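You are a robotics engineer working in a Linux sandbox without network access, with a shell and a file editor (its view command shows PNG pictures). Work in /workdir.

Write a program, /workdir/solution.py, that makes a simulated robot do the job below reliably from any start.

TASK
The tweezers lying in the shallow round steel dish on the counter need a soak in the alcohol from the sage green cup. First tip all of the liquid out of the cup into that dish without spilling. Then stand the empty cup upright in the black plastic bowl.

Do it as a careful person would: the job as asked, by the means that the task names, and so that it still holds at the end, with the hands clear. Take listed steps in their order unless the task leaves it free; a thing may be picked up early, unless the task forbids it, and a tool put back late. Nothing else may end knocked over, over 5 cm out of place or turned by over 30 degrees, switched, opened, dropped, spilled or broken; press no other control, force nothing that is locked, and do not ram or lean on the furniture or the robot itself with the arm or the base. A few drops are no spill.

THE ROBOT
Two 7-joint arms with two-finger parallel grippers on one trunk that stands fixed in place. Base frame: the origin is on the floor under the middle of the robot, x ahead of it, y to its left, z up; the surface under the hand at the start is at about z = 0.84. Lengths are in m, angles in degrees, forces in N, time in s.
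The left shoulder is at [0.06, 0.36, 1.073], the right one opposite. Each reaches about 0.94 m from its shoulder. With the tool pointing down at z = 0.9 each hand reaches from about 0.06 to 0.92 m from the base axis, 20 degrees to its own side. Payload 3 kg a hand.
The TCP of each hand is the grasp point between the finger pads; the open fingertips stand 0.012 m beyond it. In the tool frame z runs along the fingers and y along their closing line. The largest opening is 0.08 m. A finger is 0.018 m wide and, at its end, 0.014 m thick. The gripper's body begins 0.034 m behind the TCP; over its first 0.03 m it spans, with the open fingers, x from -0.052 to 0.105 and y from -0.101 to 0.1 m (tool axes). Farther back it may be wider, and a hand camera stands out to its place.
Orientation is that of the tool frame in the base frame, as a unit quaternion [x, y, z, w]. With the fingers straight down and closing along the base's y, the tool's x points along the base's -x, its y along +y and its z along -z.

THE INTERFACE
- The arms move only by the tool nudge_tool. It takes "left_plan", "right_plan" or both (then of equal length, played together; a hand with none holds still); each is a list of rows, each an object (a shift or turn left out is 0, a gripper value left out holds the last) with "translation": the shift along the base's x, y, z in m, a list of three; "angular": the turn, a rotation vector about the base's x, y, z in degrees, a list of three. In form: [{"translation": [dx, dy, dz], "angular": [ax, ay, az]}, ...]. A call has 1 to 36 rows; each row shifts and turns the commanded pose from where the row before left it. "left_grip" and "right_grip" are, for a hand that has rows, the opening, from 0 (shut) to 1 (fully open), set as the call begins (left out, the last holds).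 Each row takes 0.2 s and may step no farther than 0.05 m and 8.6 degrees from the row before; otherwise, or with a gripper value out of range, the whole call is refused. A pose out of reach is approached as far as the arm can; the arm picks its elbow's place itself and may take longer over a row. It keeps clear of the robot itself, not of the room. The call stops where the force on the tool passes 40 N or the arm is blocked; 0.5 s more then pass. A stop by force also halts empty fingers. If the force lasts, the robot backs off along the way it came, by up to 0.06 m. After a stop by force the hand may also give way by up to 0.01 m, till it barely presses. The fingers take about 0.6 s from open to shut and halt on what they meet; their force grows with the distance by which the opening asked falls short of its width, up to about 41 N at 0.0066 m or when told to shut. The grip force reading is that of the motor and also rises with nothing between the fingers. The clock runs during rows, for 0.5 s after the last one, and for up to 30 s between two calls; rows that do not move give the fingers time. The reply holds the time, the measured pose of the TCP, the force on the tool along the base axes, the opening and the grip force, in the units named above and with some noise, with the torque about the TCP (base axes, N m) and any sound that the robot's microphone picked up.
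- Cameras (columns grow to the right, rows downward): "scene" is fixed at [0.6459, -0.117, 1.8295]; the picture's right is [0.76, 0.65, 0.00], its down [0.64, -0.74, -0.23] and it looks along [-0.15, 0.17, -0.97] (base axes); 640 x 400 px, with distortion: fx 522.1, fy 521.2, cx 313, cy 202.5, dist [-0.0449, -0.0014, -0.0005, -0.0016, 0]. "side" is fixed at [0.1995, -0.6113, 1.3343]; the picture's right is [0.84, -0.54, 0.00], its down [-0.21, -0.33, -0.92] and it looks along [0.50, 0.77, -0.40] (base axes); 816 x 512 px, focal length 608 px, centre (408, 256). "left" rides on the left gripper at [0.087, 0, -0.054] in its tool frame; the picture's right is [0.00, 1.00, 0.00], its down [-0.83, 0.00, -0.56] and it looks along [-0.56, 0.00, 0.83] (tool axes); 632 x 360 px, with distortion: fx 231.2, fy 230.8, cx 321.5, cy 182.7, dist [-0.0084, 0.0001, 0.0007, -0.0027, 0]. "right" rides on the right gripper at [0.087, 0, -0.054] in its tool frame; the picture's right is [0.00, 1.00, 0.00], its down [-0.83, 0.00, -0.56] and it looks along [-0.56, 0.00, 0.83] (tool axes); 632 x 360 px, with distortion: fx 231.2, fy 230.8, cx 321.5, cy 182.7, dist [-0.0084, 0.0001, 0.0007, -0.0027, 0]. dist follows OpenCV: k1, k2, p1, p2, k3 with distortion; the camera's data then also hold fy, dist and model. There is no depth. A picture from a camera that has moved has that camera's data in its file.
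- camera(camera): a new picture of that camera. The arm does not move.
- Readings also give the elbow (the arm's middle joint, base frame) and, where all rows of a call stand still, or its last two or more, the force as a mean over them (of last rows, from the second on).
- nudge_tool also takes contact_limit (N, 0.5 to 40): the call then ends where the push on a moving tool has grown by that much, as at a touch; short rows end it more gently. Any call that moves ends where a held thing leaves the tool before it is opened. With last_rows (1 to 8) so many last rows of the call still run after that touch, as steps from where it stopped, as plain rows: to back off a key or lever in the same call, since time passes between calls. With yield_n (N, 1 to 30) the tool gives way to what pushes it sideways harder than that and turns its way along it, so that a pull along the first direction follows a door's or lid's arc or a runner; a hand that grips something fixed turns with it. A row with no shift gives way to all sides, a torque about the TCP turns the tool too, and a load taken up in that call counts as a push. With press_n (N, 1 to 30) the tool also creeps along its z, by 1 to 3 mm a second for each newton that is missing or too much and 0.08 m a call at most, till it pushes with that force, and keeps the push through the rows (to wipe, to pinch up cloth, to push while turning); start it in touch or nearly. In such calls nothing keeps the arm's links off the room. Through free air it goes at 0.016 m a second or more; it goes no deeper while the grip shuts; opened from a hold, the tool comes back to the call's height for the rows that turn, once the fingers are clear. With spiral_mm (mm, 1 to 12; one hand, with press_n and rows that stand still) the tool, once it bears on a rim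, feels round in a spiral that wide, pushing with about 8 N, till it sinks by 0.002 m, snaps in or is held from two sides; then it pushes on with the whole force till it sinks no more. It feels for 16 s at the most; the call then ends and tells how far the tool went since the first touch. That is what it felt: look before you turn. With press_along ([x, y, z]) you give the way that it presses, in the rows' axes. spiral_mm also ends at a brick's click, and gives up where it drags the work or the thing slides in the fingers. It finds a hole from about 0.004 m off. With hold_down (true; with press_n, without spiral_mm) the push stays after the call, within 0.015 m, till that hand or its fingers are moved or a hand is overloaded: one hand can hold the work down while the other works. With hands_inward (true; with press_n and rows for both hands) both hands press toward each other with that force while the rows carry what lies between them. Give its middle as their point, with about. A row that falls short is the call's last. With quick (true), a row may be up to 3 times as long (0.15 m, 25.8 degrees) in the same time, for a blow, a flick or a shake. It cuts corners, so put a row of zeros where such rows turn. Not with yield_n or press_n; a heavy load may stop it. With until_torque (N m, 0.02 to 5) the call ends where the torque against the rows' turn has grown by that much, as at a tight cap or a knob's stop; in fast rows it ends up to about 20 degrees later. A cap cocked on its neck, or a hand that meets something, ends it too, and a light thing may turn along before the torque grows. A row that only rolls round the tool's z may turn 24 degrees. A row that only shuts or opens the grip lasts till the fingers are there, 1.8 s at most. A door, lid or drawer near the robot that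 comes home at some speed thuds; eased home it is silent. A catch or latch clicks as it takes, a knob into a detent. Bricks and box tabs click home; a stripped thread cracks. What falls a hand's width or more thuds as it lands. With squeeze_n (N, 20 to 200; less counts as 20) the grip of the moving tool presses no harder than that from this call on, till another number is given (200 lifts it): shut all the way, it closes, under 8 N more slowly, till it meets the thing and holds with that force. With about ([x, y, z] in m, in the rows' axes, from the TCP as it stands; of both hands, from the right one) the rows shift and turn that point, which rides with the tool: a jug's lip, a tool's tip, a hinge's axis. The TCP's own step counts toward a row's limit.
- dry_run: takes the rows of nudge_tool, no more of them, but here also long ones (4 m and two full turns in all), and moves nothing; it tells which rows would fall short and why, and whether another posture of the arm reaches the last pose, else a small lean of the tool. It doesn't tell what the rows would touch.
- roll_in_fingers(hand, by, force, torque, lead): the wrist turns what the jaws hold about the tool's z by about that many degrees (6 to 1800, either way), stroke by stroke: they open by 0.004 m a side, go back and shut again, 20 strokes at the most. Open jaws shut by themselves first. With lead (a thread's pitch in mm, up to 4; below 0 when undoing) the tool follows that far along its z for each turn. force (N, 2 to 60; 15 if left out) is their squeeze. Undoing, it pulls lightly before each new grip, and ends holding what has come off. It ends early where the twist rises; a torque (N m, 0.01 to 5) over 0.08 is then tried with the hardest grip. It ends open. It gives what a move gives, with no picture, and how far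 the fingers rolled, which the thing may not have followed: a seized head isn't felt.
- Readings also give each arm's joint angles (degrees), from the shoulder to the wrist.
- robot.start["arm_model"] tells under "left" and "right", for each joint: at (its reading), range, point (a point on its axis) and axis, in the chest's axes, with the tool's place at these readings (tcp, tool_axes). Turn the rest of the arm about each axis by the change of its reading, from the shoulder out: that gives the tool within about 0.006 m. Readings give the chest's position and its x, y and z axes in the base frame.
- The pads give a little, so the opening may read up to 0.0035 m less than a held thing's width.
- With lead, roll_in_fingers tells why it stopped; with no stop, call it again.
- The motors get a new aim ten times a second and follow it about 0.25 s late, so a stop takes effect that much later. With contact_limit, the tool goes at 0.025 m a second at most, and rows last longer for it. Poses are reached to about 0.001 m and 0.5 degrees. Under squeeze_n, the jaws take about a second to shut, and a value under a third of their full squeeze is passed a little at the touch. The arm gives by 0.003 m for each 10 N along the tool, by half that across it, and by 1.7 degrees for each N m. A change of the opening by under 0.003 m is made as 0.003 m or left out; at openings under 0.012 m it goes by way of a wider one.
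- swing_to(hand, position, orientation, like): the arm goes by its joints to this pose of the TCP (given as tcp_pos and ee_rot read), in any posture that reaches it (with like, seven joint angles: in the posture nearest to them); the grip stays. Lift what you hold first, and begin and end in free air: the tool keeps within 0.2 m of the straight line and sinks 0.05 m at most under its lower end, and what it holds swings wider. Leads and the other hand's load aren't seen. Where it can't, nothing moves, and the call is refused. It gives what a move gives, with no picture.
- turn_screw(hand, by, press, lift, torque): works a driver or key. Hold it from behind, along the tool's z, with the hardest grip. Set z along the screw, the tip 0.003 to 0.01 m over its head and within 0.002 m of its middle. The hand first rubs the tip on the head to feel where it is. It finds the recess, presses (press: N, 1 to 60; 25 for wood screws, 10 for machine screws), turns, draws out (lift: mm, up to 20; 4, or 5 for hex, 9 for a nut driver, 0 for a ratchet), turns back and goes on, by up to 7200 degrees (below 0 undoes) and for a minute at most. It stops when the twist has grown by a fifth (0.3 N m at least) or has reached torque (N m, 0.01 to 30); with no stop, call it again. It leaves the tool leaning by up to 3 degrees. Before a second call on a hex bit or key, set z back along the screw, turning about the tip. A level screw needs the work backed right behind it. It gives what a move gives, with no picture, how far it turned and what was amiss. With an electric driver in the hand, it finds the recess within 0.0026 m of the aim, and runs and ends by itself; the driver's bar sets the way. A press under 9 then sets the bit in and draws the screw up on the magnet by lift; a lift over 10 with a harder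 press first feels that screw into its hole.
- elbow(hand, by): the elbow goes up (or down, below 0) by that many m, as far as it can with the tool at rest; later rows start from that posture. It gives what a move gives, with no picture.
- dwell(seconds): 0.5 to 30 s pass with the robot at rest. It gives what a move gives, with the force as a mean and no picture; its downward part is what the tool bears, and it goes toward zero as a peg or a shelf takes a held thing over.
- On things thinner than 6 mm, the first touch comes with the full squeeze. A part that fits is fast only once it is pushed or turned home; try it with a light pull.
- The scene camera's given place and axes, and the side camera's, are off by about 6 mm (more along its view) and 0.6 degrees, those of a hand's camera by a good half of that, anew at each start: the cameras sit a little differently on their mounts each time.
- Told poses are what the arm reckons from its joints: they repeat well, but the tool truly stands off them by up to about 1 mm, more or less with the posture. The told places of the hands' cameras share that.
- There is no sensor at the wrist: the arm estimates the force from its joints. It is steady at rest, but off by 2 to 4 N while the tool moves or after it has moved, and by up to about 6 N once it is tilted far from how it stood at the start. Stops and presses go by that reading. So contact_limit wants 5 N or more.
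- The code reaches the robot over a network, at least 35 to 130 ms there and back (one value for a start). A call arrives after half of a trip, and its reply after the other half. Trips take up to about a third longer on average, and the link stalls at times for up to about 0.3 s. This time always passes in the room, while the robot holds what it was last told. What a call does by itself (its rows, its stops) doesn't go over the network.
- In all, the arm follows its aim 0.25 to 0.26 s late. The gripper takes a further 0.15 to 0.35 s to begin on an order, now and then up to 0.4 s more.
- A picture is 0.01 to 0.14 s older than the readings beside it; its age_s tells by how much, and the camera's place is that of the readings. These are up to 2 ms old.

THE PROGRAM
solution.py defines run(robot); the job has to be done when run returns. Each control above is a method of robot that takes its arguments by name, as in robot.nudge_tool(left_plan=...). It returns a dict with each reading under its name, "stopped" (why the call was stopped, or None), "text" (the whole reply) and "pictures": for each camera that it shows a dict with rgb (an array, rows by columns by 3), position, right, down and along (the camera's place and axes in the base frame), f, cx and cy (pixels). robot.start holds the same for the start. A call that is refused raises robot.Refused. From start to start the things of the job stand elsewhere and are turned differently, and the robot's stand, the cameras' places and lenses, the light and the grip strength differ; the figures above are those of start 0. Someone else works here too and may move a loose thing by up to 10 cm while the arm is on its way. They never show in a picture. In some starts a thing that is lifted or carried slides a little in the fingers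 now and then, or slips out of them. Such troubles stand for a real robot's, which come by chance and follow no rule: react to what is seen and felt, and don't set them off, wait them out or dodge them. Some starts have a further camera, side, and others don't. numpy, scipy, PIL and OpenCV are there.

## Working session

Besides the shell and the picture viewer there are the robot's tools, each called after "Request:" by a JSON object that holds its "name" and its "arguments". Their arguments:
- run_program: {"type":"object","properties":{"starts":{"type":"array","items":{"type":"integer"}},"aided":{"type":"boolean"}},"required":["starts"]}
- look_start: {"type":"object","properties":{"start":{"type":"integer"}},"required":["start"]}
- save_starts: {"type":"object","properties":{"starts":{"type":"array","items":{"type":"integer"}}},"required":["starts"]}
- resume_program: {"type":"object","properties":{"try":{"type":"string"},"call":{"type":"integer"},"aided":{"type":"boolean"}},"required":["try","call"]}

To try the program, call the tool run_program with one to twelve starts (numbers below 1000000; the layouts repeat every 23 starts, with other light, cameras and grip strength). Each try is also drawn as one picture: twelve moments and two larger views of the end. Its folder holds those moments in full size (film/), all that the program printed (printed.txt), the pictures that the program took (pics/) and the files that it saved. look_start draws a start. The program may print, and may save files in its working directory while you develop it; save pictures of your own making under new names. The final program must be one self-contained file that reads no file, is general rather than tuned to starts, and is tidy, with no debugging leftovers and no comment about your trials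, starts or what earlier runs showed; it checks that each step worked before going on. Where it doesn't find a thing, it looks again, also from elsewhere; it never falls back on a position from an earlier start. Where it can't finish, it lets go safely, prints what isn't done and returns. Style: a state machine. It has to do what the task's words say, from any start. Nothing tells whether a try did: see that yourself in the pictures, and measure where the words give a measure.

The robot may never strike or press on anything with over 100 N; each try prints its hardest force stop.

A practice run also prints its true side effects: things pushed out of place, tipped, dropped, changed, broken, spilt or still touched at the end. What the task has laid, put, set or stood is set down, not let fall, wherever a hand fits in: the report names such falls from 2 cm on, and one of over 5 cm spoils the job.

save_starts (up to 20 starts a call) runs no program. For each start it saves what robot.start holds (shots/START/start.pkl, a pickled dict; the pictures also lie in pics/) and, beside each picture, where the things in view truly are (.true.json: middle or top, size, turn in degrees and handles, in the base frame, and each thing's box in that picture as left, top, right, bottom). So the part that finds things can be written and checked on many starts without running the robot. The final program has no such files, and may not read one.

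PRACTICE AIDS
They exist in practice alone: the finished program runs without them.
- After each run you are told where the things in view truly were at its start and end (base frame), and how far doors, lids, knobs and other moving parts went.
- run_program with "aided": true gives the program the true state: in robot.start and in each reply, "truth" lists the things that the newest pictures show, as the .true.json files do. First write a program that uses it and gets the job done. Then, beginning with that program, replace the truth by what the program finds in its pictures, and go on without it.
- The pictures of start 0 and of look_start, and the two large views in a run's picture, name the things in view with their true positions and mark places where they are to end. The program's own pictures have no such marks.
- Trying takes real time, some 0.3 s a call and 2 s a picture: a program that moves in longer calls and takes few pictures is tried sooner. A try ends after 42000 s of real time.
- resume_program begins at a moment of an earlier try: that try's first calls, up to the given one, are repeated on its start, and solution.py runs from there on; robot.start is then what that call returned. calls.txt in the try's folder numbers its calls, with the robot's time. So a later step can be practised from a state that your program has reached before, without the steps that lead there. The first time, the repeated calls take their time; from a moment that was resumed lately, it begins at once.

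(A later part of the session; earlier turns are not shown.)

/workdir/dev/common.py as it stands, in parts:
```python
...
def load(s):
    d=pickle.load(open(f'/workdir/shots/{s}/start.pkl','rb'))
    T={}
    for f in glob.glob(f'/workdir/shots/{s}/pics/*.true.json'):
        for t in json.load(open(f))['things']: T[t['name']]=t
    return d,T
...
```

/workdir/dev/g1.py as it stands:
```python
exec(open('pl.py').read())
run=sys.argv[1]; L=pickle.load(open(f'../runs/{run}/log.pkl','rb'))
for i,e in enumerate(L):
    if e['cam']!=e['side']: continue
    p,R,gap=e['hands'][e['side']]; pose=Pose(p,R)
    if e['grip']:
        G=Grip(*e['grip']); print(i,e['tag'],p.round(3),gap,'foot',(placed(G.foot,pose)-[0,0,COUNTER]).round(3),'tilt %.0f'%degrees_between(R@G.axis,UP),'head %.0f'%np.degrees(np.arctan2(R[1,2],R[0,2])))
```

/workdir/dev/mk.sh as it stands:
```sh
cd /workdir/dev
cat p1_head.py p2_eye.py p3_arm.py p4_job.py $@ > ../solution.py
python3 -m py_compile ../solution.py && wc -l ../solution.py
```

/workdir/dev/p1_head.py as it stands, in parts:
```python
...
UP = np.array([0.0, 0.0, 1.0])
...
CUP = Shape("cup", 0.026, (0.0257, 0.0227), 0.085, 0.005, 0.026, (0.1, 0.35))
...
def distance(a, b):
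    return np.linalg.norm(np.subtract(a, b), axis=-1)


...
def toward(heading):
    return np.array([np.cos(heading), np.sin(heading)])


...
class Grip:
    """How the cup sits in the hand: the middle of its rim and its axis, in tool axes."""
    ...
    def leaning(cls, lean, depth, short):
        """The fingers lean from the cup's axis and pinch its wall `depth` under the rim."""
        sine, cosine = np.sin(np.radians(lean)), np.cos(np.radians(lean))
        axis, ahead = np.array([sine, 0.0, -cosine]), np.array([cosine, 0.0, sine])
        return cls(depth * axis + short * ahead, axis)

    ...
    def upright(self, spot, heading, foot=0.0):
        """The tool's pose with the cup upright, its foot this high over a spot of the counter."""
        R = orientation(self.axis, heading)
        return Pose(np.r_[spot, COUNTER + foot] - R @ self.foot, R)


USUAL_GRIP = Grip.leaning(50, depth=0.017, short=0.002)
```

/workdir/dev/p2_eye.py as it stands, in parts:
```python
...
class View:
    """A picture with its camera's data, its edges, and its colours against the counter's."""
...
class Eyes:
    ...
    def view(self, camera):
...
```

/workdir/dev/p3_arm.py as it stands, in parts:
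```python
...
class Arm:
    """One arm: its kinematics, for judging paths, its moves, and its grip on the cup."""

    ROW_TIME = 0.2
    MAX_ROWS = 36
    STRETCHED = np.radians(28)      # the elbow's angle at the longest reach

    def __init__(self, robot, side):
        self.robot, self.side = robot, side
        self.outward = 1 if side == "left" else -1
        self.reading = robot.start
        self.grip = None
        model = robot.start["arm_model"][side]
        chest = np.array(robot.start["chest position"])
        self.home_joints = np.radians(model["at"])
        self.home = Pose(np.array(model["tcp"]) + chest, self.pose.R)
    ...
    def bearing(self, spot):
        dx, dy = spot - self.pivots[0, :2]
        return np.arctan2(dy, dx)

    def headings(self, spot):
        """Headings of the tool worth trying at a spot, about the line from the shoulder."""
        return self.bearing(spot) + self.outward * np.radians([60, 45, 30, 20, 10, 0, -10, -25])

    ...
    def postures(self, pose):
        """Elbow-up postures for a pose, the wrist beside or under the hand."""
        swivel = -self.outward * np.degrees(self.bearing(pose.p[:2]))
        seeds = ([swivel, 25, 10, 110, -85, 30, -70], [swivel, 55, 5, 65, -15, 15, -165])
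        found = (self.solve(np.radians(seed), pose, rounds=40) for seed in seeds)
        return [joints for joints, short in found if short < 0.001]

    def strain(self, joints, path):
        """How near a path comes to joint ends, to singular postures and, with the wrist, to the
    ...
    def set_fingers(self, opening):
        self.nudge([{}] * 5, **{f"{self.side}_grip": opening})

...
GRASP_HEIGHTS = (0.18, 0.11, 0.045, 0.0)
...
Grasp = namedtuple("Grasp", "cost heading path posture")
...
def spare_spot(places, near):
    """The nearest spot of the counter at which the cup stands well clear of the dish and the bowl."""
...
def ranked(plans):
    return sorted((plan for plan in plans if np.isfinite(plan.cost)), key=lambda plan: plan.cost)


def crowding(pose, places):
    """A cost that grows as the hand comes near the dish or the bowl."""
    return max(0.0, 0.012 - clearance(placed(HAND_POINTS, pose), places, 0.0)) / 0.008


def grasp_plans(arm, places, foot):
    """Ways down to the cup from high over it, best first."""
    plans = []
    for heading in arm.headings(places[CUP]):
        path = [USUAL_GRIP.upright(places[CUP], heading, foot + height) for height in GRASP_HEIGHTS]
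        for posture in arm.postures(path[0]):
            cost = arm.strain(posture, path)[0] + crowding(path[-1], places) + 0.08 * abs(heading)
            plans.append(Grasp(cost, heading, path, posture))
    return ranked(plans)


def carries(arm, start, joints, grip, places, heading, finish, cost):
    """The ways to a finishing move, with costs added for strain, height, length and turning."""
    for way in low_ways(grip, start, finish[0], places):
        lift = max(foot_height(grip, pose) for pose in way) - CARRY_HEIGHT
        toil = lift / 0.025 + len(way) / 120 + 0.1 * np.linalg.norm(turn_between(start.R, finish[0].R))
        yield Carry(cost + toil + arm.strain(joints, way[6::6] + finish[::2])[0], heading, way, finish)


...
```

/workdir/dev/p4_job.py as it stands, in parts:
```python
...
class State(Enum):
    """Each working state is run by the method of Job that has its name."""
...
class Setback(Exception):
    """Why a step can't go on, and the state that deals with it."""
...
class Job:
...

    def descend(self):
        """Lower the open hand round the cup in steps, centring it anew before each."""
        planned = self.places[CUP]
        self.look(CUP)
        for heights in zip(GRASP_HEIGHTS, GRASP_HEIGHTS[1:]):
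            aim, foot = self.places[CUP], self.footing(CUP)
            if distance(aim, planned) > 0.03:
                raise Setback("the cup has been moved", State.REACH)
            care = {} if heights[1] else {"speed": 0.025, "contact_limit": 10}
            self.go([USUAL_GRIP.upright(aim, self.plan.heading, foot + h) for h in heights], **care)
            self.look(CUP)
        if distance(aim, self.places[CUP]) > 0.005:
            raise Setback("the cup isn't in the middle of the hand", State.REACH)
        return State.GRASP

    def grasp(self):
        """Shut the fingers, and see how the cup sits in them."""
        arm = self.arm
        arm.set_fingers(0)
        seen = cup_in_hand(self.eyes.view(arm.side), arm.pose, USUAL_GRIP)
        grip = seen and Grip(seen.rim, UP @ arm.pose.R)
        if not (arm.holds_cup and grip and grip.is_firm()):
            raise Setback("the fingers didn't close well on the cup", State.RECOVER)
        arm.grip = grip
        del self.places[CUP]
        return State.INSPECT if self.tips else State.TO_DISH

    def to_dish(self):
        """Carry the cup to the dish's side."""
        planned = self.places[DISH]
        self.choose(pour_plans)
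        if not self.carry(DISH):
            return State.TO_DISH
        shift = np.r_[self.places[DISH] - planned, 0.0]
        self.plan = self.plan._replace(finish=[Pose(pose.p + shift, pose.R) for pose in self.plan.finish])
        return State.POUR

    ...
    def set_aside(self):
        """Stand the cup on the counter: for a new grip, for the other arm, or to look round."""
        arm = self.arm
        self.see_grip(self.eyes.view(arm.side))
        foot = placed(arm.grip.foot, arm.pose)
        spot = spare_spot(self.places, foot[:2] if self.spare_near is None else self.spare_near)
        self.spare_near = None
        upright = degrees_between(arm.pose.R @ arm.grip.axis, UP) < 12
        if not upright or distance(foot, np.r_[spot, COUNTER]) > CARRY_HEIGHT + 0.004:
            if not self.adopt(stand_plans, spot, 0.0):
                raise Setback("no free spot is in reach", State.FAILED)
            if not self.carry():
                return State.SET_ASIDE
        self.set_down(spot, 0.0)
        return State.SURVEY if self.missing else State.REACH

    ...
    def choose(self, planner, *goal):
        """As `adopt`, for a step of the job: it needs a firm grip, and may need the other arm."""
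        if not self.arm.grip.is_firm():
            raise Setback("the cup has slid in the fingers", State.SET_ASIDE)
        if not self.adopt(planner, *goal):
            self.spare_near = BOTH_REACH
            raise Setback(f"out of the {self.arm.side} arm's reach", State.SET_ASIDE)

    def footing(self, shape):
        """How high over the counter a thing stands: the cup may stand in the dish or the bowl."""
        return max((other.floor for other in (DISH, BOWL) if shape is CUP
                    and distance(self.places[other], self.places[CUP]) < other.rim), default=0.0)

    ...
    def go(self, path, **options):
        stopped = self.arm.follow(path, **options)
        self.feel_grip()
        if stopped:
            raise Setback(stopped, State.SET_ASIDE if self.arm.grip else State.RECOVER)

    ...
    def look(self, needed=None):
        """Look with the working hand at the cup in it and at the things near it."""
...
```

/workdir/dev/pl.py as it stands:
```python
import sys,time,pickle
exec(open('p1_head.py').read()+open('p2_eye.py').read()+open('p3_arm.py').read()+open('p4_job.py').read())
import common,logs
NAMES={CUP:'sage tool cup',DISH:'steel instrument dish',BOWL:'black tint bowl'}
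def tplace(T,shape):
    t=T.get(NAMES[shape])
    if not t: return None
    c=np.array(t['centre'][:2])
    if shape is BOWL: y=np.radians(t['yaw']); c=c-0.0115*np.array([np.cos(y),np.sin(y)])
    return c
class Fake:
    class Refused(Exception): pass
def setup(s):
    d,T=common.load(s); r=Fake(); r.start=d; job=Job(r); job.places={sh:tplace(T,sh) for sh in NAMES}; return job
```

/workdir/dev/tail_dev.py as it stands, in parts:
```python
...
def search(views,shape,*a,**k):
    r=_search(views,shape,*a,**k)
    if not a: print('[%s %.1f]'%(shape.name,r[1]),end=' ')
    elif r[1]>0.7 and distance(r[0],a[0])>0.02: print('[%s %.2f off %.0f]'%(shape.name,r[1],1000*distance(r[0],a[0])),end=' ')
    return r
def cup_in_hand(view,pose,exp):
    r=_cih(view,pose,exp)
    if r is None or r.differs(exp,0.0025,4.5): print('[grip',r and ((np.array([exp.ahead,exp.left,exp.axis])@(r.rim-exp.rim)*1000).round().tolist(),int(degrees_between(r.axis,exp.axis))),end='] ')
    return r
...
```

```bash
cd /workdir; cat runs/019_start47/calls.txt; cat runs/017_start1/printed.txt; cat dev/common.py; cat dev/t2.py
```

```text
1 0.1 s camera
2 0.3 s camera
3 0.7 s camera
4 0.9 s camera
5 3.7 s nudge_tool
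> survey 0 l 
   search cup [0.968 0.182] 1.98 
   search dish [0.794 0.038] 2.95 
   search bowl [ 0.606 -0.182] 2.50 
> reach 0 l {'cup': [0.968, 0.182], 'dish': [0.794, 0.038], 'bowl': [0.606, -0.182]}
> descend 10 l 
> grasp 17 l 
> to_dish 19 l 
   search dish [0.79  0.034] 1.76 off 6
> pour 33 l 
> to_bowl 52 l 
   search bowl [ 0.607 -0.187] 0.79 off 12
TO_BOWL: the bowl isn't where it was
> set_aside 60 l 
   search bowl [ 0.605 -0.175] 0.71 off 4
> survey 76 l 
   search bowl [ 0.606 -0.186] 1.88 
> reach 76 l {'dish': [0.795, 0.05], 'bowl': [0.606, -0.186], 'cup': [0.617, -0.303]}
> descend 83 r 
   search bowl [ 0.607 -0.185] 1.89 off 10
   search bowl [ 0.607 -0.177] 1.45 off 3
   search bowl [ 0.607 -0.173] 1.45 off 3
> grasp 91 r 
> to_bowl 94 r 
   search bowl [ 0.609 -0.175] 1.44 off 0
> stand 99 r 
> check 113 r {'dish': [0.795, 0.05], 'bowl': [0.609, -0.175], 'cup': [0.609, -0.175]}
Done: the liquid is in the dish and the empty cup stands in the bowl.
import json,pickle,glob,os,numpy as np,cv2
from scipy.spatial.transform import Rotation as Rot
def load(s):
    d=pickle.load(open(f'/workdir/shots/{s}/start.pkl','rb'))
    T={}
    for f in glob.glob(f'/workdir/shots/{s}/pics/*.true.json'):
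        for t in json.load(open(f))['things']: T[t['name']]=t
    return d,T
def project(c,P):
    P=np.asarray(P,float)-c['position']
    x=P@c['right'];y=P@c['down'];z=P@c['along']
    x=x/z;y=y/z
    if 'dist' in c:
        k1,k2,p1,p2,k3=c['dist'];r=x*x+y*y;g=1+r*(k1+r*(k2+r*k3))
        x,y=x*g+2*p1*x*y+p2*(r+2*x*x),y*g+p1*(r+2*y*y)+2*p2*x*y
    return np.stack([c['f']*x+c['cx'],c.get('fy',c['f'])*y+c['cy']],-1)
exec(open('pl.py').read())
ims=[]
for s in range(23):
    j=setup(s); t=time.time(); P=j.places; G=USUAL_GRIP
    ef={}
    for arm in j.arms:
        g=grasp_plans(arm,P,0)
        if not g: continue
        g=g[0]; _,q=arm.strain(g.posture,g.path); pp=pour_plans(arm,g.path[-1],q,G,P)
        if not pp: continue
        pp=pp[0]; _,q=arm.strain(q,pp.way[::3]); st=stand_plans(arm,pp.way[-1],q,G,P,P[BOWL],0.004)
        if st: ef[arm]=(g.cost+pp.cost+st[0].cost,g,pp,st[0])
    arm=min(ef,key=lambda a:ef[a][0]); _,g,pp,st=ef[arm]; t1=time.time()-t
    print(s,arm.side[0],[float(round(v[0],1)) for v in ef.values()],'%.1fs'%t1,'g %.1f %d'%(g.cost,np.degrees(g.heading)),'p %.1f %d'%(pp.cost,np.degrees(pp.heading)),'st %.1f %d'%(st.cost,np.degrees(st.heading)),
      'lift %d'%(1000*max(foot_height(G,p) for p in pp.way)),'low',*[int(1000*(placed(G.points,p)[:,2].min()-COUNTER)) for p in pp.finish[::2]],'legs',len(list(legs(G,pp.way))))
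    im=np.full((330,220,3),255,np.uint8); px=lambda p:(int((p[0]-.5)*420),int((.38-p[1])*420))
    for sh in P: cv2.circle(im,px(P[sh]),int(sh.rim*420),(0,0,0),1)
    for path,c in((pp.way,(0,0,255)),(pp.finish,(0,160,0)),(st.way,(255,0,0))):
        for p in path: f=placed(G.foot,p); cv2.circle(im,px(f),1+int(60*max(0,f[2]-COUNTER-0.012)),c,-1)
    ims.append(logs.label(im,str(s)+arm.side[0],(0,100,0)))
logs.sheet(ims,8,'a.png',w=180)
```

```bash
cd /workdir/dev; cat > t3.py <<'E'
exec(open('pl.py').read())
L=pickle.load(open('../runs/019_start47/log.pkl','rb'))
views=[View(logs.pic(e)) for e in L]
print('found',search(views,CUP))
for s in (1,24,47):
    j=setup(s); arm=j.arms[0]; P=dict(j.places); print(s,P[CUP],arm.pivots[0],arm.pivots[1])
    for dx in (0,0.005,0.01,0.02,0.03,0.05):
        P[CUP]=j.places[CUP]+[dx,0]
        g=grasp_plans(arm,P,0)
        print('  ',dx,[(round(float(p.cost),1),int(np.degrees(p.heading))) for p in g])
j=setup(47); arm=j.arms[0]
h=arm.bearing(j.places[CUP])
for lean in (50,55,60,65,70,75):
  G=Grip.leaning(lean,0.017,0.002); out=[]
  for ht in GRASP_HEIGHTS:
    for dx in np.arange(-0.02,0.15,0.002):
        pose=G.upright(j.places[CUP]+dx*toward(h),h,ht)
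        if not arm.postures(pose): break
    out.append(round(float(dx),3))
  print(lean,out)
E
python3 t3.py; python3 - <<'E'
import sys; sys.path.insert(0,'/workdir/dev')
import common,numpy as np
for s in list(range(23)):
    d,T=common.load(s); c=T['sage tool cup']['centre']; print(s,np.round(c[:2],3),round(float(np.hypot(c[0]-.06,c[1]-.36)),3),end=' | ')
E
```

```text
found (array([0.982, 0.184]), np.float64(3.079597160220146))
1 [0.972 0.181] [0.0599 0.3601 1.073 ] [0.0599 0.3601 1.073 ]
   0 [(1.2, -11), (4.0, -11)]
   0.005 []
   0.01 []
   0.02 []
   0.03 []
   0.05 []
24 [0.972 0.181] [0.06   0.3601 1.073 ] [0.06   0.3601 1.073 ]
   0 [(1.2, -11)]
   0.005 []
   0.01 []
   0.02 []
   0.03 []
   0.05 []
47 [0.972 0.181] [0.06  0.36  1.073] [0.06  0.36  1.073]
   0 [(1.1, -11)]
   0.005 []
   0.01 []
   0.02 []
   0.03 []
   0.05 []
50 [0.004, 0.008, 0.006, 0.002]
55 [0.01, 0.012, 0.01, 0.004]
60 [0.014, 0.016, 0.01, 0.002]
65 [0.018, 0.016, 0.008, -0.0]
70 [0.018, 0.014, 0.006, -0.004]
75 [0.016, 0.01, -0.0, -0.012]
0 [0.657 0.153] 0.632 | 1 [0.972 0.181] 0.929 | 2 [0.667 0.039] 0.687 | 3 [0.695 0.173] 0.662 | 4 [0.638 0.082] 0.641 | 5 [0.675 0.198] 0.636 | 6 [0.836 0.124] 0.811 | 7 [0.938 0.221] 0.889 | 8 [0.933 0.197] 0.888 | 9 [ 0.605 -0.006] 0.656 | 10 [0.717 0.219] 0.672 | 11 [0.72  0.336] 0.66 | 12 [0.654 0.225] 0.609 | 13 [0.66  0.054] 0.674 | 14 [0.681 0.246] 0.631 | 15 [0.859 0.163] 0.823 | 16 [0.588 0.299] 0.532 | 17 [0.633 0.121] 0.621 | 18 [0.79  0.166] 0.755 | 19 [0.631 0.314] 0.573 | 20 [0.618 0.182] 0.586 | 21 [0.761 0.196] 0.72 | 22 [0.683 0.324] 0.624 | 
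```

```bash
cd /workdir/dev; python3 - <<'E'
s=open('p3_arm.py').read()
s=s.replace('''    STRETCHED = np.radians(28)      # the elbow's angle at the longest reach
''','''    STRETCHED = np.radians(28)      # the elbow's angle at the longest reach
    LONGEST = 0.929                 # from the shoulder to a standing cup, seen from above
''')
s=s.replace('''    def headings(self, spot):''','''    def nearest(self, spot, spare=0.0):
        """The spot, or the nearest one at which the arm reaches a cup with this much to spare."""
        beyond = distance(spot, self.pivots[0, :2]) + spare - self.LONGEST
        return spot - max(0.0, beyond) * toward(self.bearing(spot))

    def headings(self, spot):''')
old=s[s.index('def grasp_plans'):s.index('def carries')]
new='''def grasp_plans(arm, places, foot):
    """Ways down to the cup from high over it, best first. They may end a little short of it."""
    aim = arm.nearest(places[CUP])
    short = distance(aim, places[CUP])
    plans = []
    for heading in arm.headings(aim) if short < 0.035 else ():
        path = [USUAL_GRIP.upright(aim, heading, foot + height) for height in GRASP_HEIGHTS]
        for posture in arm.postures(path[0]):
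            cost = arm.strain(posture, path)[0] + crowding(path[-1], places)
            plans.append(Grasp(cost + 0.08 * abs(heading) + short / 0.003, heading, path, posture))
    return ranked(plans)


'''
s=s.replace(old,new)
open('p3_arm.py','w').write(s)
s=open('p4_job.py').read()
old=s[s.index('    def descend(self):'):s.index('    def to_dish(self):')]
new='''    def descend(self):
        """Lower the open hand round the cup in steps, centring it anew before each."""
        arm, planned = self.arm, self.places[CUP]
        self.look(CUP)
        for heights in zip(GRASP_HEIGHTS, GRASP_HEIGHTS[1:]):
            aim, foot = arm.nearest(self.places[CUP]), self.footing(CUP)
            path = [USUAL_GRIP.upright(aim, self.plan.heading, foot + height) for height in heights]
            if distance(self.places[CUP], planned) > 0.03 or np.isinf(arm.strain(arm.joints, path)[0]):
                raise Setback("the planned grasp no longer suits the cup's place", State.REACH)
            self.go(path, **({} if heights[1] else {"speed": 0.025, "contact_limit": 10}))
            self.look(CUP)
        if distance(aim, arm.nearest(self.places[CUP])) > 0.005:
            raise Setback("the cup isn't in the middle of the hand", State.REACH)
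        if distance(aim, self.places[CUP]) > 0.012:
            raise Setback("the cup is out of reach", State.FAILED)
        return State.GRASP

    def grasp(self):
        """Shut the fingers, and see how the cup sits in them."""
        arm = self.arm
        arm.set_fingers(0)
        seen = cup_in_hand(self.eyes.view(arm.side), arm.pose, USUAL_GRIP)
        if not (arm.holds_cup and seen):
            raise Setback("the fingers didn't close well on the cup", State.RECOVER)
        arm.grip = Grip(seen.rim, UP @ arm.pose.R)
        del self.places[CUP]
        return State.INSPECT if self.tips else State.TO_DISH

'''
s=s.replace(old,new)
s=s.replace('''        spot = spare_spot(self.places, foot[:2] if self.spare_near is None else self.spare_near)
        self.spare_near = None
''','''        near = arm.nearest(foot[:2], spare=0.03) if self.spare_near is None else self.spare_near
        spot, self.spare_near = spare_spot(self.places, near), None
''')
s=s.replace('raise Setback("the cup has slid in the fingers", State.SET_ASIDE)','raise Setback("the cup no longer sits firmly in the fingers", State.SET_ASIDE)'.replace("no longer sits","doesn't sit"))
open('p4_job.py','w').write(s)
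E
python3 t3.py | head -24; python3 - <<'E'
import sys; sys.path.insert(0,'/workdir/dev')
import common,numpy as np
print({tuple(np.round(common.load(s)[0]['chest position'],2)) for s in range(32)})
E
sh mk.sh tail_dev.py
```

```text
found (array([0.982, 0.184]), np.float64(3.079597160220146))
1 [0.972 0.181] [0.0599 0.3601 1.073 ] [0.0599 0.3601 1.073 ]
   0 [(1.2, -11), (3.8, -21)]
   0.005 [(2.9, -11), (5.5, -21)]
   0.01 [(4.5, -10), (7.1, -20)]
   0.02 [(7.8, -10), (10.4, -20)]
   0.03 [(11.1, -10), (13.7, -20)]
   0.05 []
24 [0.972 0.181] [0.06   0.3601 1.073 ] [0.06   0.3601 1.073 ]
   0 [(1.2, -11), (5.5, -1)]
   0.005 [(2.9, -11), (7.2, -1)]
   0.01 [(4.5, -10), (8.8, 0)]
   0.02 [(7.8, -10), (12.1, 0)]
   0.03 [(11.0, -10), (15.4, 0)]
   0.05 []
47 [0.972 0.181] [0.06  0.36  1.073] [0.06  0.36  1.073]
   0 [(1.2, -11)]
   0.005 [(2.8, -11)]
   0.01 [(4.5, -10)]
   0.02 [(7.7, -10)]
   0.03 [(11.0, -10)]
   0.05 []
50 [0.004, 0.008, 0.006, 0.002]
55 [0.01, 0.012, 0.01, 0.004]
{(np.float64(-0.0), np.float64(0.0), np.float64(1.07))}
1085 ../solution.py
```

Request:
{"name": "run_program", "arguments": {"starts": [47,70,93,54,55,56,57,58,59,60,61,62]}}

```text
start 47: the program ran to its end; ended at 78 s after 56 calls; force stops 0; side effects: none; picture: runs/021_start47/film.png
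truly, at the start (base frame, m): sage tool cup middle [0.972, 0.181, 0.882], turned 148.0 degrees; steel instrument dish middle [0.8, 0.05, 0.856], turned 0.0 degrees; black tint bowl middle [0.607, -0.164, 0.868], turned 100.0 degrees; nail drill switch middle [0.873, -0.258, 0.865], slid to 0.0 (shut 0.0, open 0.012); cordless nail drill middle [0.905, -0.264, 0.851], turned -100.0 degrees; yellow hair tie middle [0.85, 0.41, 0.842], turned 0.0 degrees
truly, at the end (base frame, m): sage tool cup middle [0.611, -0.176, 0.886], turned 89.0 degrees; steel instrument dish middle [0.8, 0.05, 0.856], turned 0.0 degrees; black tint bowl middle [0.607, -0.164, 0.868], turned 100.0 degrees; nail drill switch middle [0.873, -0.258, 0.865], slid to 0.0 (shut 0.0, open 0.012); cordless nail drill middle [0.905, -0.264, 0.851], turned -100.0 degrees; steel tweezers middle [0.8, 0.048, 0.848], turned 0.0 degrees; sprung leg of the tweezers middle [0.798, 0.053, 0.848], turned to 0.0 degrees (shut 0.0, open 5.0)
truly, parts that move: nail drill switch slides from 0 (shut) to 12 (open) mm: 0 at the start, 0 to 0 on the way, 0 at the end; half-minute key slides from 0 (shut) to 2 (open) mm: -0 at the start, -0 to -0 on the way, -0 at the end; one-minute key slides from 0 (shut) to 2 (open) mm: -0 at the start, -0 to -0 on the way, -0 at the end; sprung leg of the tweezers turns from 0 (shut) to 5 (open) degrees: 0 at the start, 0 to 0 on the way, 0 at the end; wax heater switch slides from 0 (shut) to 12 (open) mm: 0 at the start, 0 to 0 on the way, 0 at the end; top counter drawer slides from 0 (shut) to 380 (open) mm: 0 at the start, 0 to 0 on the way, 0 at the end
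>survey 0l [cup 3.3] [dish 3.3] [bowl 3.1] >reach 0l >descend 11l >grasp 20l >to_dish 23l >pour 38l >inspect 56l >to_bowl 56l >stand 64l >check 78l Done: the liquid is in the dish and the empty cup stands in the bowl.

start 70: the program ran to its end; ended at 103 s after 83 calls; force stops 0; side effects: none; picture: runs/021_start70/film.png
truly, at the start (base frame, m): sage tool cup middle [0.972, 0.181, 0.882], turned 148.0 degrees; steel instrument dish middle [0.8, 0.05, 0.856], turned 0.0 degrees; black tint bowl middle [0.607, -0.164, 0.868], turned 100.0 degrees
truly, at the end (base frame, m): sage tool cup middle [0.609, -0.175, 0.886], turned 85.0 degrees; steel instrument dish middle [0.8, 0.05, 0.856], turned 0.0 degrees; black tint bowl middle [0.607, -0.164, 0.868], turned 100.0 degrees; nail drill switch middle [0.873, -0.258, 0.865], slid to 0.0 (shut 0.0, open 0.012); steel tweezers middle [0.8, 0.048, 0.848], turned 0.0 degrees; sprung leg of the tweezers middle [0.798, 0.053, 0.848], turned to 0.0 degrees (shut 0.0, open 5.0); cordless nail drill middle [0.905, -0.264, 0.851], turned -100.0 degrees
truly, parts that move: half-minute key slides from 0 (shut) to 2 (open) mm: -0 at the start, -0 to -0 on the way, -0 at the end; one-minute key slides from 0 (shut) to 2 (open) mm: -0 at the start, -0 to -0 on the way, -0 at the end; sprung leg of the tweezers turns from 0 (shut) to 5 (open) degrees: 0 at the start, 0 to 0 on the way, 0 at the end; wax heater switch slides from 0 (shut) to 12 (open) mm: 0 at the start, 0 to 0 on the way, 0 at the end; nail drill switch slides from 0 (shut) to 12 (open) mm: 0 at the start, 0 to 0 on the way, 0 at the end
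>survey 0l [cup 2.8] [dish 3.7] [bowl 3.8] >reach 0l >descend 10l >grasp 20l >to_dish 23l [grip ([5.0, -0.0, -13.0], 2)] >to_dish 28l TO_DISH: the cup doesn't sit firmly in the fingers
>set_aside 28l >reach 38l >descend 40l >grasp 49l >to_dish 52l [grip ([3.0, -0.0, 1.0], 0)] [grip ([3.0, 0.0, 1.0], 0)] >pour 62l >inspect 80l [grip ([4.0, 0.0, -0.0], 0)] >to_bowl 80l [grip ([4.0, 1.0, 0.0], 0)] >to_bowl 83l >stand 89l >check 103l Done: the liquid is in the dish and the empty cup stands in the bowl.

start 93: the program ran to its end; ended at 77 s after 59 calls; force stops 0; side effects: none; picture: runs/021_start93/film.png
truly, at the start (base frame, m): sage tool cup middle [0.972, 0.181, 0.882], turned 148.0 degrees; steel instrument dish middle [0.8, 0.05, 0.856], turned 0.0 degrees; black tint bowl middle [0.607, -0.164, 0.868], turned 100.0 degrees; sprung leg of the tweezers middle [0.798, 0.053, 0.848], turned to 0.0 degrees (shut 0.0, open 5.0); steel tweezers middle [0.8, 0.048, 0.848], turned 0.0 degrees; big kabuki brush middle [0.892, 0.328, 0.853], turned -90.0 degrees; yellow hair tie middle [0.85, 0.41, 0.842], turned 0.0 degrees
truly, at the end (base frame, m): sage tool cup middle [0.61, -0.176, 0.886], turned 85.0 degrees; steel instrument dish middle [0.8, 0.05, 0.856], turned 0.0 degrees; black tint bowl middle [0.607, -0.164, 0.868], turned 100.0 degrees; nail drill switch middle [0.873, -0.258, 0.865], slid to 0.0 (shut 0.0, open 0.012); steel tweezers middle [0.8, 0.048, 0.848], turned 0.0 degrees; cordless nail drill middle [0.905, -0.264, 0.851], turned -100.0 degrees; sprung leg of the tweezers middle [0.798, 0.053, 0.848], turned to 0.0 degrees (shut 0.0, open 5.0)
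truly, parts that move: sprung leg of the tweezers turns from 0 (shut) to 5 (open) degrees: 0 at the start, 0 to 0 on the way, 0 at the end; half-minute key slides from 0 (shut) to 2 (open) mm: -0 at the start, -0 to -0 on the way, -0 at the end; one-minute key slides from 0 (shut) to 2 (open) mm: -0 at the start, -0 to -0 on the way, -0 at the end; nail drill switch slides from 0 (shut) to 12 (open) mm: 0 at the start, 0 to 0 on the way, 0 at the end; top counter drawer slides from 0 (shut) to 380 (open) mm: 0 at the start, 0 to 0 on the way, 0 at the end
>survey 0l [cup 2.9] [dish 3.1] [bowl 3.5] >reach 0l >descend 10l >grasp 19l >to_dish 22l >pour 36l >inspect 54l >to_bowl 54l >stand 62l [grip ([1.0, -0.0, 1.0], 13)] >check 76l Done: the liquid is in the dish and the empty cup stands in the bowl.

start 54: the program ran to its end; ended at 82 s after 58 calls; force stops 0; side effects: none; picture: runs/021_start54/film.png
truly, at the start (base frame, m): sage tool cup middle [0.933, 0.197, 0.882], turned 155.0 degrees; steel instrument dish middle [0.8, 0.05, 0.856], turned 0.0 degrees; black tint bowl middle [0.697, -0.254, 0.868], turned -74.0 degrees; sprung leg of the tweezers middle [0.798, 0.053, 0.848], turned to 0.0 degrees (shut 0.0, open 5.0); steel tweezers middle [0.8, 0.048, 0.848], turned 0.0 degrees; nail drill switch middle [0.873, -0.258, 0.865], slid to 0.0 (shut 0.0, open 0.012); big kabuki brush middle [0.892, 0.328, 0.853], turned -90.0 degrees; yellow hair tie middle [0.85, 0.41, 0.842], turned 0.0 degrees; cordless nail drill middle [0.905, -0.264, 0.851], turned -100.0 degrees
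truly, at the end (base frame, m): sage tool cup middle [0.695, -0.243, 0.886], turned 132.0 degrees; steel instrument dish middle [0.8, 0.05, 0.856], turned 0.0 degrees; black tint bowl middle [0.697, -0.254, 0.868], turned -75.0 degrees; nail drill switch middle [0.873, -0.258, 0.865], slid to 0.0 (shut 0.0, open 0.012); cordless nail drill middle [0.905, -0.264, 0.851], turned -100.0 degrees; gold bangle middle [0.88, -0.48, 0.843], turned 0.0 degrees; honey wax cartridge middle [1.04, -0.26, 0.908], turned -90.0 degrees; steel tweezers middle [0.8, 0.048, 0.848], turned 0.0 degrees; sprung leg of the tweezers middle [0.798, 0.053, 0.848], turned to 0.0 degrees (shut 0.0, open 5.0); new brush head middle [0.973, -0.49, 0.894], turned -90.0 degrees; cleaner start key middle [1.026, -0.416, 0.882], slid to -0.0 (shut 0.0, open 0.002); worn brush head middle [0.988, -0.56, 1.039], turned -90.0 degrees; brush head stand middle [0.975, -0.49, 0.854], turned -90.0 degrees; rose wax cartridge middle [1.1, -0.26, 0.908], turned -90.0 degrees
truly, parts that move: sprung leg of the tweezers turns from 0 (shut) to 5 (open) degrees: 0 at the start, 0 to 0 on the way, 0 at the end; nail drill switch slides from 0 (shut) to 12 (open) mm: 0 at the start, 0 to 0 on the way, 0 at the end; half-minute key slides from 0 (shut) to 2 (open) mm: -0 at the start, -0 to -0 on the way, -0 at the end; one-minute key slides from 0 (shut) to 2 (open) mm: -0 at the start, -0 to -0 on the way, -0 at the end; top counter drawer slides from 0 (shut) to 380 (open) mm: 0 at the start, 0 to 0 on the way, 0 at the end; cleaner start key slides from 0 (shut) to 2 (open) mm: -0 at the start, -0 to -0 on the way, -0 at the end
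>survey 0l [cup 4.0] [dish 4.0] [bowl 3.0] >reach 0l >descend 10l >grasp 20l >to_dish 23l >pour 40l >inspect 59l >to_bowl 59l >stand 67l >check 82l Done: the liquid is in the dish and the empty cup stands in the bowl.

start 55: the program ran to its end; ended at 63 s after 47 calls; force stops 0; side effects: none; picture: runs/021_start55/film.png
truly, at the start (base frame, m): sage tool cup middle [0.605, -0.006, 0.882], turned -167.0 degrees; steel instrument dish middle [0.8, 0.0, 0.856], turned 0.0 degrees; black tint bowl middle [0.639, -0.262, 0.868], turned -68.0 degrees; nail drill switch middle [0.873, -0.308, 0.865], slid to 0.0 (shut 0.0, open 0.012)
truly, at the end (base frame, m): sage tool cup middle [0.637, -0.252, 0.886], turned 180.0 degrees; steel instrument dish middle [0.8, 0.0, 0.856], turned 0.0 degrees; black tint bowl middle [0.639, -0.262, 0.868], turned -68.0 degrees; nail drill switch middle [0.873, -0.308, 0.865], slid to 0.0 (shut 0.0, open 0.012); cordless nail drill middle [0.905, -0.314, 0.851], turned -100.0 degrees; steel tweezers middle [0.8, -0.002, 0.848], turned 0.0 degrees; sprung leg of the tweezers middle [0.798, 0.003, 0.848], turned to -0.0 degrees (shut 0.0, open 5.0); gold bangle middle [0.88, -0.53, 0.843], turned 0.0 degrees; honey wax cartridge middle [1.04, -0.31, 0.908], turned -90.0 degrees
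truly, parts that move: nail drill switch slides from 0 (shut) to 12 (open) mm: 0 at the start, 0 to 0 on the way, 0 at the end; sprung leg of the tweezers turns from 0 (shut) to 5 (open) degrees: 0 at the start, 0 to 0 on the way, -0 at the end; wax heater switch slides from 0 (shut) to 12 (open) mm: 0 at the start, 0 to 0 on the way, 0 at the end; cleaner start key slides from 0 (shut) to 2 (open) mm: -0 at the start, -0 to -0 on the way, -0 at the end
>survey 0l [cup 4.0] [dish 3.9] [bowl 2.9] >reach 0l >descend 8l >grasp 16l >to_dish 18l >pour 24l >inspect 42l >to_bowl 42l >stand 49l >check 63l Done: the liquid is in the dish and the empty cup stands in the bowl.

start 56: the program ran to its end; ended at 67 s after 52 calls; force stops 0; side effects: none; picture: runs/021_start56/film.png
truly, at the start (base frame, m): sage tool cup middle [0.717, 0.219, 0.882], turned 68.0 degrees; steel instrument dish middle [0.8, 0.05, 0.856], turned 0.0 degrees; black tint bowl middle [0.606, -0.118, 0.868], turned -80.0 degrees
truly, at the end (base frame, m): sage tool cup middle [0.605, -0.107, 0.886], turned 56.0 degrees; steel instrument dish middle [0.8, 0.05, 0.856], turned 0.0 degrees; black tint bowl middle [0.606, -0.118, 0.868], turned -80.0 degrees; steel tweezers middle [0.8, 0.048, 0.848], turned 0.0 degrees; sprung leg of the tweezers middle [0.798, 0.053, 0.848], turned to 0.0 degrees (shut 0.0, open 5.0); nail drill switch middle [0.873, -0.258, 0.865], slid to 0.0 (shut 0.0, open 0.012); cordless nail drill middle [0.905, -0.264, 0.851], turned -100.0 degrees
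truly, parts that move: sprung leg of the tweezers turns from 0 (shut) to 5 (open) degrees: 0 at the start, 0 to 0 on the way, 0 at the end; half-minute key slides from 0 (shut) to 2 (open) mm: -0 at the start, -0 to -0 on the way, -0 at the end; one-minute key slides from 0 (shut) to 2 (open) mm: -0 at the start, -0 to -0 on the way, -0 at the end; top counter drawer slides from 0 (shut) to 380 (open) mm: 0 at the start, 0 to 0 on the way, 0 at the end; nail drill switch slides from 0 (shut) to 12 (open) mm: 0 at the start, 0 to 0 on the way, 0 at the end
>survey 0l [cup 3.9] [dish 3.2] [bowl 3.3] >reach 0l >descend 8l >grasp 16l >to_dish 18l >pour 29l >inspect 47l >to_bowl 47l >stand 53l >check 67l Done: the liquid is in the dish and the empty cup stands in the bowl.

start 57: the program ran to its end; ended at 73 s after 48 calls; force stops 0; side effects: none; picture: runs/021_start57/film.png
truly, at the start (base frame, m): sage tool cup middle [0.72, 0.336, 0.882], turned 143.0 degrees; steel instrument dish middle [0.8, 0.05, 0.856], turned 0.0 degrees; black tint bowl middle [0.675, -0.216, 0.868], turned -148.0 degrees; nail drill switch middle [0.873, -0.258, 0.865], slid to 0.0 (shut 0.0, open 0.012); steel tweezers middle [0.8, 0.048, 0.848], turned 0.0 degrees; sprung leg of the tweezers middle [0.798, 0.053, 0.848], turned to 0.0 degrees (shut 0.0, open 5.0); cordless nail drill middle [0.905, -0.264, 0.851], turned -100.0 degrees; yellow hair tie middle [0.85, 0.41, 0.842], turned 0.0 degrees
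truly, at the end (base frame, m): sage tool cup middle [0.685, -0.21, 0.886], turned 117.0 degrees; steel instrument dish middle [0.8, 0.05, 0.856], turned 0.0 degrees; black tint bowl middle [0.675, -0.216, 0.868], turned -148.0 degrees; nail drill switch middle [0.873, -0.258, 0.865], slid to 0.0 (shut 0.0, open 0.012); cordless nail drill middle [0.905, -0.264, 0.851], turned -100.0 degrees; steel tweezers middle [0.8, 0.048, 0.848], turned 0.0 degrees; sprung leg of the tweezers middle [0.798, 0.053, 0.848], turned to 0.0 degrees (shut 0.0, open 5.0); honey wax cartridge middle [1.04, -0.26, 0.908], turned -90.0 degrees; gold bangle middle [0.88, -0.48, 0.843], turned 0.0 degrees
truly, parts that move: nail drill switch slides from 0 (shut) to 12 (open) mm: 0 at the start, 0 to 0 on the way, 0 at the end; sprung leg of the tweezers turns from 0 (shut) to 5 (open) degrees: 0 at the start, 0 to 0 on the way, 0 at the end; hair dryer switch slides from 0 (shut) to 24 (open) mm: -0 at the start, -0 to -0 on the way, -0 at the end; top counter drawer slides from 0 (shut) to 380 (open) mm: 0 at the start, 0 to 0 on the way, 0 at the end; half-minute key slides from 0 (shut) to 2 (open) mm: -0 at the start, -0 to -0 on the way, -0 at the end; one-minute key slides from 0 (shut) to 2 (open) mm: -0 at the start, -0 to -0 on the way, -0 at the end
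>survey 0l [cup 2.3] [dish 3.9] [bowl 3.7] >reach 0l >descend 9l >grasp 17l >to_dish 19l >pour 34l >inspect 53l >to_bowl 53l >stand 59l >check 73l Done: the liquid is in the dish and the empty cup stands in the bowl.

start 58: the program ran to its end; ended at 82 s after 82 calls; force stops 0; side effects: none; picture: runs/021_start58/film.png
truly, at the start (base frame, m): sage tool cup middle [0.654, 0.225, 0.882], turned 69.0 degrees; steel instrument dish middle [0.8, 0.1, 0.856], turned 0.0 degrees; black tint bowl middle [0.628, 0.075, 0.868], turned -58.0 degrees; nail drill switch middle [0.873, -0.208, 0.865], slid to 0.0 (shut 0.0, open 0.012); steel tweezers middle [0.8, 0.098, 0.848], turned 0.0 degrees; sprung leg of the tweezers middle [0.798, 0.103, 0.848], turned to 0.0 degrees (shut 0.0, open 5.0); cordless nail drill middle [0.905, -0.214, 0.851], turned -100.0 degrees
truly, at the end (base frame, m): sage tool cup middle [0.623, 0.084, 0.886], turned 85.0 degrees; steel instrument dish middle [0.8, 0.1, 0.856], turned 0.0 degrees; black tint bowl middle [0.628, 0.075, 0.868], turned -58.0 degrees; steel tweezers middle [0.8, 0.098, 0.848], turned 0.0 degrees; sprung leg of the tweezers middle [0.798, 0.103, 0.848], turned to 0.0 degrees (shut 0.0, open 5.0); nail drill switch middle [0.873, -0.208, 0.865], slid to 0.0 (shut 0.0, open 0.012)
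truly, parts that move: nail drill switch slides from 0 (shut) to 12 (open) mm: 0 at the start, 0 to 0 on the way, 0 at the end; sprung leg of the tweezers turns from 0 (shut) to 5 (open) degrees: 0 at the start, 0 to 0 on the way, 0 at the end; top counter drawer slides from 0 (shut) to 380 (open) mm: 0 at the start, 0 to 0 on the way, 0 at the end; one-minute key slides from 0 (shut) to 2 (open) mm: -0 at the start, -0 to -0 on the way, -0 at the end; half-minute key slides from 0 (shut) to 2 (open) mm: -0 at the start, -0 to -0 on the way, -0 at the end; wax heater switch slides from 0 (shut) to 12 (open) mm: 0 at the start, 0 to 0 on the way, 0 at the end
>survey 0l [cup 4.0] [dish 4.0] [bowl 3.4] >reach 0l >descend 9l >grasp 17l >to_dish 20l >pour 44l >inspect 62l >to_bowl 62l >stand 68l >check 82l Done: the liquid is in the dish and the empty cup stands in the bowl.

start 59: the program ran to its end; ended at 65 s after 44 calls; force stops 0; side effects: none; picture: runs/021_start59/film.png
truly, at the start (base frame, m): sage tool cup middle [0.66, 0.054, 0.882], turned -45.0 degrees; steel instrument dish middle [0.8, 0.05, 0.856], turned 0.0 degrees; black tint bowl middle [0.635, -0.234, 0.868], turned 136.0 degrees
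truly, at the end (base frame, m): sage tool cup middle [0.644, -0.243, 0.886], turned -50.0 degrees; steel instrument dish middle [0.8, 0.05, 0.856], turned 0.0 degrees; black tint bowl middle [0.635, -0.234, 0.868], turned 136.0 degrees; nail drill switch middle [0.873, -0.258, 0.865], slid to 0.0 (shut 0.0, open 0.012); cordless nail drill middle [0.905, -0.264, 0.851], turned -100.0 degrees; steel tweezers middle [0.8, 0.048, 0.848], turned 0.0 degrees; sprung leg of the tweezers middle [0.798, 0.053, 0.848], turned to 0.0 degrees (shut 0.0, open 5.0); gold bangle middle [0.88, -0.48, 0.843], turned 0.0 degrees; honey wax cartridge middle [1.04, -0.26, 0.908], turned -90.0 degrees
truly, parts that move: sprung leg of the tweezers turns from 0 (shut) to 5 (open) degrees: 0 at the start, 0 to 0 on the way, 0 at the end; nail drill switch slides from 0 (shut) to 12 (open) mm: 0 at the start, 0 to 0 on the way, 0 at the end
>survey 0l [cup 3.1] [dish 3.3] [bowl 3.5] >reach 0l >descend 9l >grasp 17l >to_dish 19l >pour 24l >inspect 42l >to_bowl 42l >stand 50l >check 65l Done: the liquid is in the dish and the empty cup stands in the bowl.

start 60: the program ran to its end; ended at 66 s after 50 calls; force stops 0; side effects: none; picture: runs/021_start60/film.png
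truly, at the start (base frame, m): sage tool cup middle [0.681, 0.246, 0.882], turned -73.0 degrees; steel instrument dish middle [0.8, 0.1, 0.856], turned 0.0 degrees; black tint bowl middle [0.641, -0.013, 0.868], turned 105.0 degrees; steel tweezers middle [0.8, 0.098, 0.848], turned 0.0 degrees; sprung leg of the tweezers middle [0.798, 0.103, 0.848], turned to 0.0 degrees (shut 0.0, open 5.0); nail drill switch middle [0.873, -0.208, 0.865], slid to 0.0 (shut 0.0, open 0.012)
truly, at the end (base frame, m): sage tool cup middle [0.645, -0.023, 0.886], turned -65.0 degrees; steel instrument dish middle [0.8, 0.1, 0.856], turned 0.0 degrees; black tint bowl middle [0.641, -0.013, 0.868], turned 105.0 degrees; steel tweezers middle [0.8, 0.098, 0.848], turned 0.0 degrees; sprung leg of the tweezers middle [0.798, 0.103, 0.848], turned to 0.0 degrees (shut 0.0, open 5.0); nail drill switch middle [0.873, -0.208, 0.865], slid to 0.0 (shut 0.0, open 0.012); cordless nail drill middle [0.905, -0.214, 0.851], turned -100.0 degrees
truly, parts that move: sprung leg of the tweezers turns from 0 (shut) to 5 (open) degrees: 0 at the start, 0 to 0 on the way, 0 at the end; nail drill switch slides from 0 (shut) to 12 (open) mm: 0 at the start, 0 to 0 on the way, 0 at the end; one-minute key slides from 0 (shut) to 2 (open) mm: -0 at the start, -0 to -0 on the way, -0 at the end; top counter drawer slides from 0 (shut) to 380 (open) mm: 0 at the start, 0 to 0 on the way, 0 at the end; half-minute key slides from 0 (shut) to 2 (open) mm: -0 at the start, -0 to -0 on the way, -0 at the end; wax heater switch slides from 0 (shut) to 12 (open) mm: 0 at the start, 0 to 0 on the way, 0 at the end
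>survey 0l [cup 3.0] [dish 3.2] [bowl 3.0] >reach 0l >descend 8l >grasp 15l >to_dish 17l >pour 31l >inspect 49l >to_bowl 49l >stand 52l >check 66l Done: the liquid is in the dish and the empty cup stands in the bowl.

start 61: the program ran to its end; ended at 76 s after 60 calls; force stops 0; side effects: none; picture: runs/021_start61/film.png
truly, at the start (base frame, m): sage tool cup middle [0.859, 0.163, 0.882], turned 50.0 degrees; steel instrument dish middle [0.8, 0.05, 0.856], turned 0.0 degrees; black tint bowl middle [0.644, -0.208, 0.868], turned -98.0 degrees
truly, at the end (base frame, m): sage tool cup middle [0.646, -0.197, 0.886], turned 46.0 degrees; steel instrument dish middle [0.8, 0.05, 0.856], turned 0.0 degrees; black tint bowl middle [0.644, -0.208, 0.868], turned -98.0 degrees; nail drill switch middle [0.873, -0.258, 0.865], slid to 0.0 (shut 0.0, open 0.012); cordless nail drill middle [0.905, -0.264, 0.851], turned -100.0 degrees; steel tweezers middle [0.8, 0.048, 0.848], turned 0.0 degrees; sprung leg of the tweezers middle [0.798, 0.053, 0.848], turned to 0.0 degrees (shut 0.0, open 5.0); honey wax cartridge middle [1.04, -0.26, 0.908], turned -90.0 degrees; gold bangle middle [0.88, -0.48, 0.843], turned 0.0 degrees
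truly, parts that move: sprung leg of the tweezers turns from 0 (shut) to 5 (open) degrees: 0 at the start, 0 to 0 on the way, 0 at the end; one-minute key slides from 0 (shut) to 2 (open) mm: -0 at the start, -0 to -0 on the way, -0 at the end; half-minute key slides from 0 (shut) to 2 (open) mm: -0 at the start, -0 to -0 on the way, -0 at the end; wax heater switch slides from 0 (shut) to 12 (open) mm: 0 at the start, 0 to 0 on the way, 0 at the end; top counter drawer slides from 0 (shut) to 380 (open) mm: 0 at the start, 0 to 0 on the way, 0 at the end; nail drill switch slides from 0 (shut) to 12 (open) mm: 0 at the start, 0 to 0 on the way, 0 at the end; cleaner start key slides from 0 (shut) to 2 (open) mm: -0 at the start, -0 to -0 on the way, -0 at the end
>survey 0l [cup 3.8] [dish 3.7] [bowl 3.5] >reach 0l >descend 10l >grasp 18l >to_dish 21l >pour 36l >inspect 54l >to_bowl 54l >stand 61l >check 76l Done: the liquid is in the dish and the empty cup stands in the bowl.

start 62: the program ran to its end; ended at 75 s after 47 calls; force stops 0; side effects: none; picture: runs/021_start62/film.png
truly, at the start (base frame, m): sage tool cup middle [0.588, 0.299, 0.882], turned 22.0 degrees; steel instrument dish middle [0.8, 0.05, 0.856], turned 0.0 degrees; black tint bowl middle [0.627, -0.294, 0.868], turned 85.0 degrees
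truly, at the end (base frame, m): sage tool cup middle [0.626, -0.305, 0.886], turned -21.0 degrees; steel instrument dish middle [0.8, 0.05, 0.856], turned 0.0 degrees; black tint bowl middle [0.627, -0.294, 0.868], turned 85.0 degrees; nail drill switch middle [0.873, -0.258, 0.865], slid to 0.0 (shut 0.0, open 0.012); cordless nail drill middle [0.905, -0.264, 0.851], turned -100.0 degrees; gold bangle middle [0.88, -0.48, 0.843], turned 0.0 degrees; new brush head middle [0.973, -0.49, 0.894], turned -90.0 degrees; worn brush head middle [0.988, -0.56, 1.039], turned -90.0 degrees
truly, parts that move: sprung leg of the tweezers turns from 0 (shut) to 5 (open) degrees: 0 at the start, 0 to 0 on the way, 0 at the end; top counter drawer slides from 0 (shut) to 380 (open) mm: 0 at the start, 0 to 0 on the way, 0 at the end; nail drill switch slides from 0 (shut) to 12 (open) mm: 0 at the start, 0 to 0 on the way, 0 at the end; one-minute key slides from 0 (shut) to 2 (open) mm: -0 at the start, -0 to -0 on the way, -0 at the end; half-minute key slides from 0 (shut) to 2 (open) mm: -0 at the start, -0 to -0 on the way, -0 at the end
>survey 0l [cup 3.7] [dish 3.6] [bowl 4.0] >reach 0l >descend 9l >grasp 16l >to_dish 19l >pour 34l >inspect 52l >to_bowl 52l >stand 61l >check 75l Done: the liquid is in the dish and the empty cup stands in the bowl.
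```

```bash
cd /workdir/dev; python3 g1.py 021_start93; echo; python3 g1.py 021_start70
```

```text
21 to_dish [0.886 0.16  0.922] 0.0515 foot [0.889 0.159 0.012] tilt 0 head -22
22 to_dish [0.792 0.155 0.921] 0.0515 foot [0.795 0.153 0.012] tilt 0 head -33
23 to_dish [0.709 0.109 0.922] 0.0511 foot [0.711 0.107 0.012] tilt 0 head -44
24 to_dish [0.695 0.083 0.922] 0.0507 foot [0.697 0.081 0.012] tilt 0 head -48
25 inspect [0.694 0.086 0.921] 0.0507 foot [0.696 0.083 0.012] tilt 1 head -48
26 to_bowl [0.663 0.004 0.922] 0.0507 foot [0.665 0.002 0.012] tilt 0 head -55
27 to_bowl [ 0.644 -0.051  0.921] 0.0507 foot [ 0.646 -0.054  0.012] tilt 0 head -60
28 to_bowl [ 0.604 -0.16   0.989] 0.0507 foot [ 0.605 -0.164  0.08 ] tilt 0 head -70
29 stand [ 0.609 -0.174  0.928] 0.0507 foot [ 0.61  -0.177  0.019] tilt 0 head -69
30 stand [ 0.608 -0.173  0.913] 0.0507 foot [ 0.609 -0.176  0.003] tilt 0 head -69

21 to_dish [0.885 0.16  0.922] 0.0518 foot [0.888 0.158 0.014] tilt 0 head -21
22 set_aside [0.885 0.16  0.922] 0.0518 foot [0.895 0.158 0.001] tilt 2 head -21
23 set_aside [0.885 0.161 0.922] 0.0518 foot [0.894 0.157 0.   ] tilt 1 head -21
38 to_dish [0.806 0.16  0.92 ] 0.0514 foot [0.807 0.159 0.012] tilt 0 head -27
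39 to_dish [0.72  0.121 0.92 ] 0.0509 foot [0.72  0.12  0.012] tilt 0 head -41
40 to_dish [0.7   0.088 0.921] 0.0509 foot [0.7   0.086 0.013] tilt 0 head -48
41 inspect [0.696 0.083 0.92 ] 0.0506 foot [0.696 0.081 0.012] tilt 1 head -48
42 to_bowl [0.664 0.002 0.921] 0.0506 foot [ 0.664 -0.     0.013] tilt 0 head -55
43 to_bowl [ 0.645 -0.045  0.92 ] 0.0506 foot [ 0.648 -0.05   0.012] tilt 0 head -59
44 to_bowl [ 0.6   -0.152  0.987] 0.0506 foot [ 0.602 -0.157  0.078] tilt 0 head -70
45 stand [ 0.608 -0.171  0.928] 0.0506 foot [ 0.61  -0.176  0.019] tilt 0 head -69
46 stand [ 0.608 -0.17   0.912] 0.0506 foot [ 0.61  -0.176  0.004] tilt 0 head -69
```

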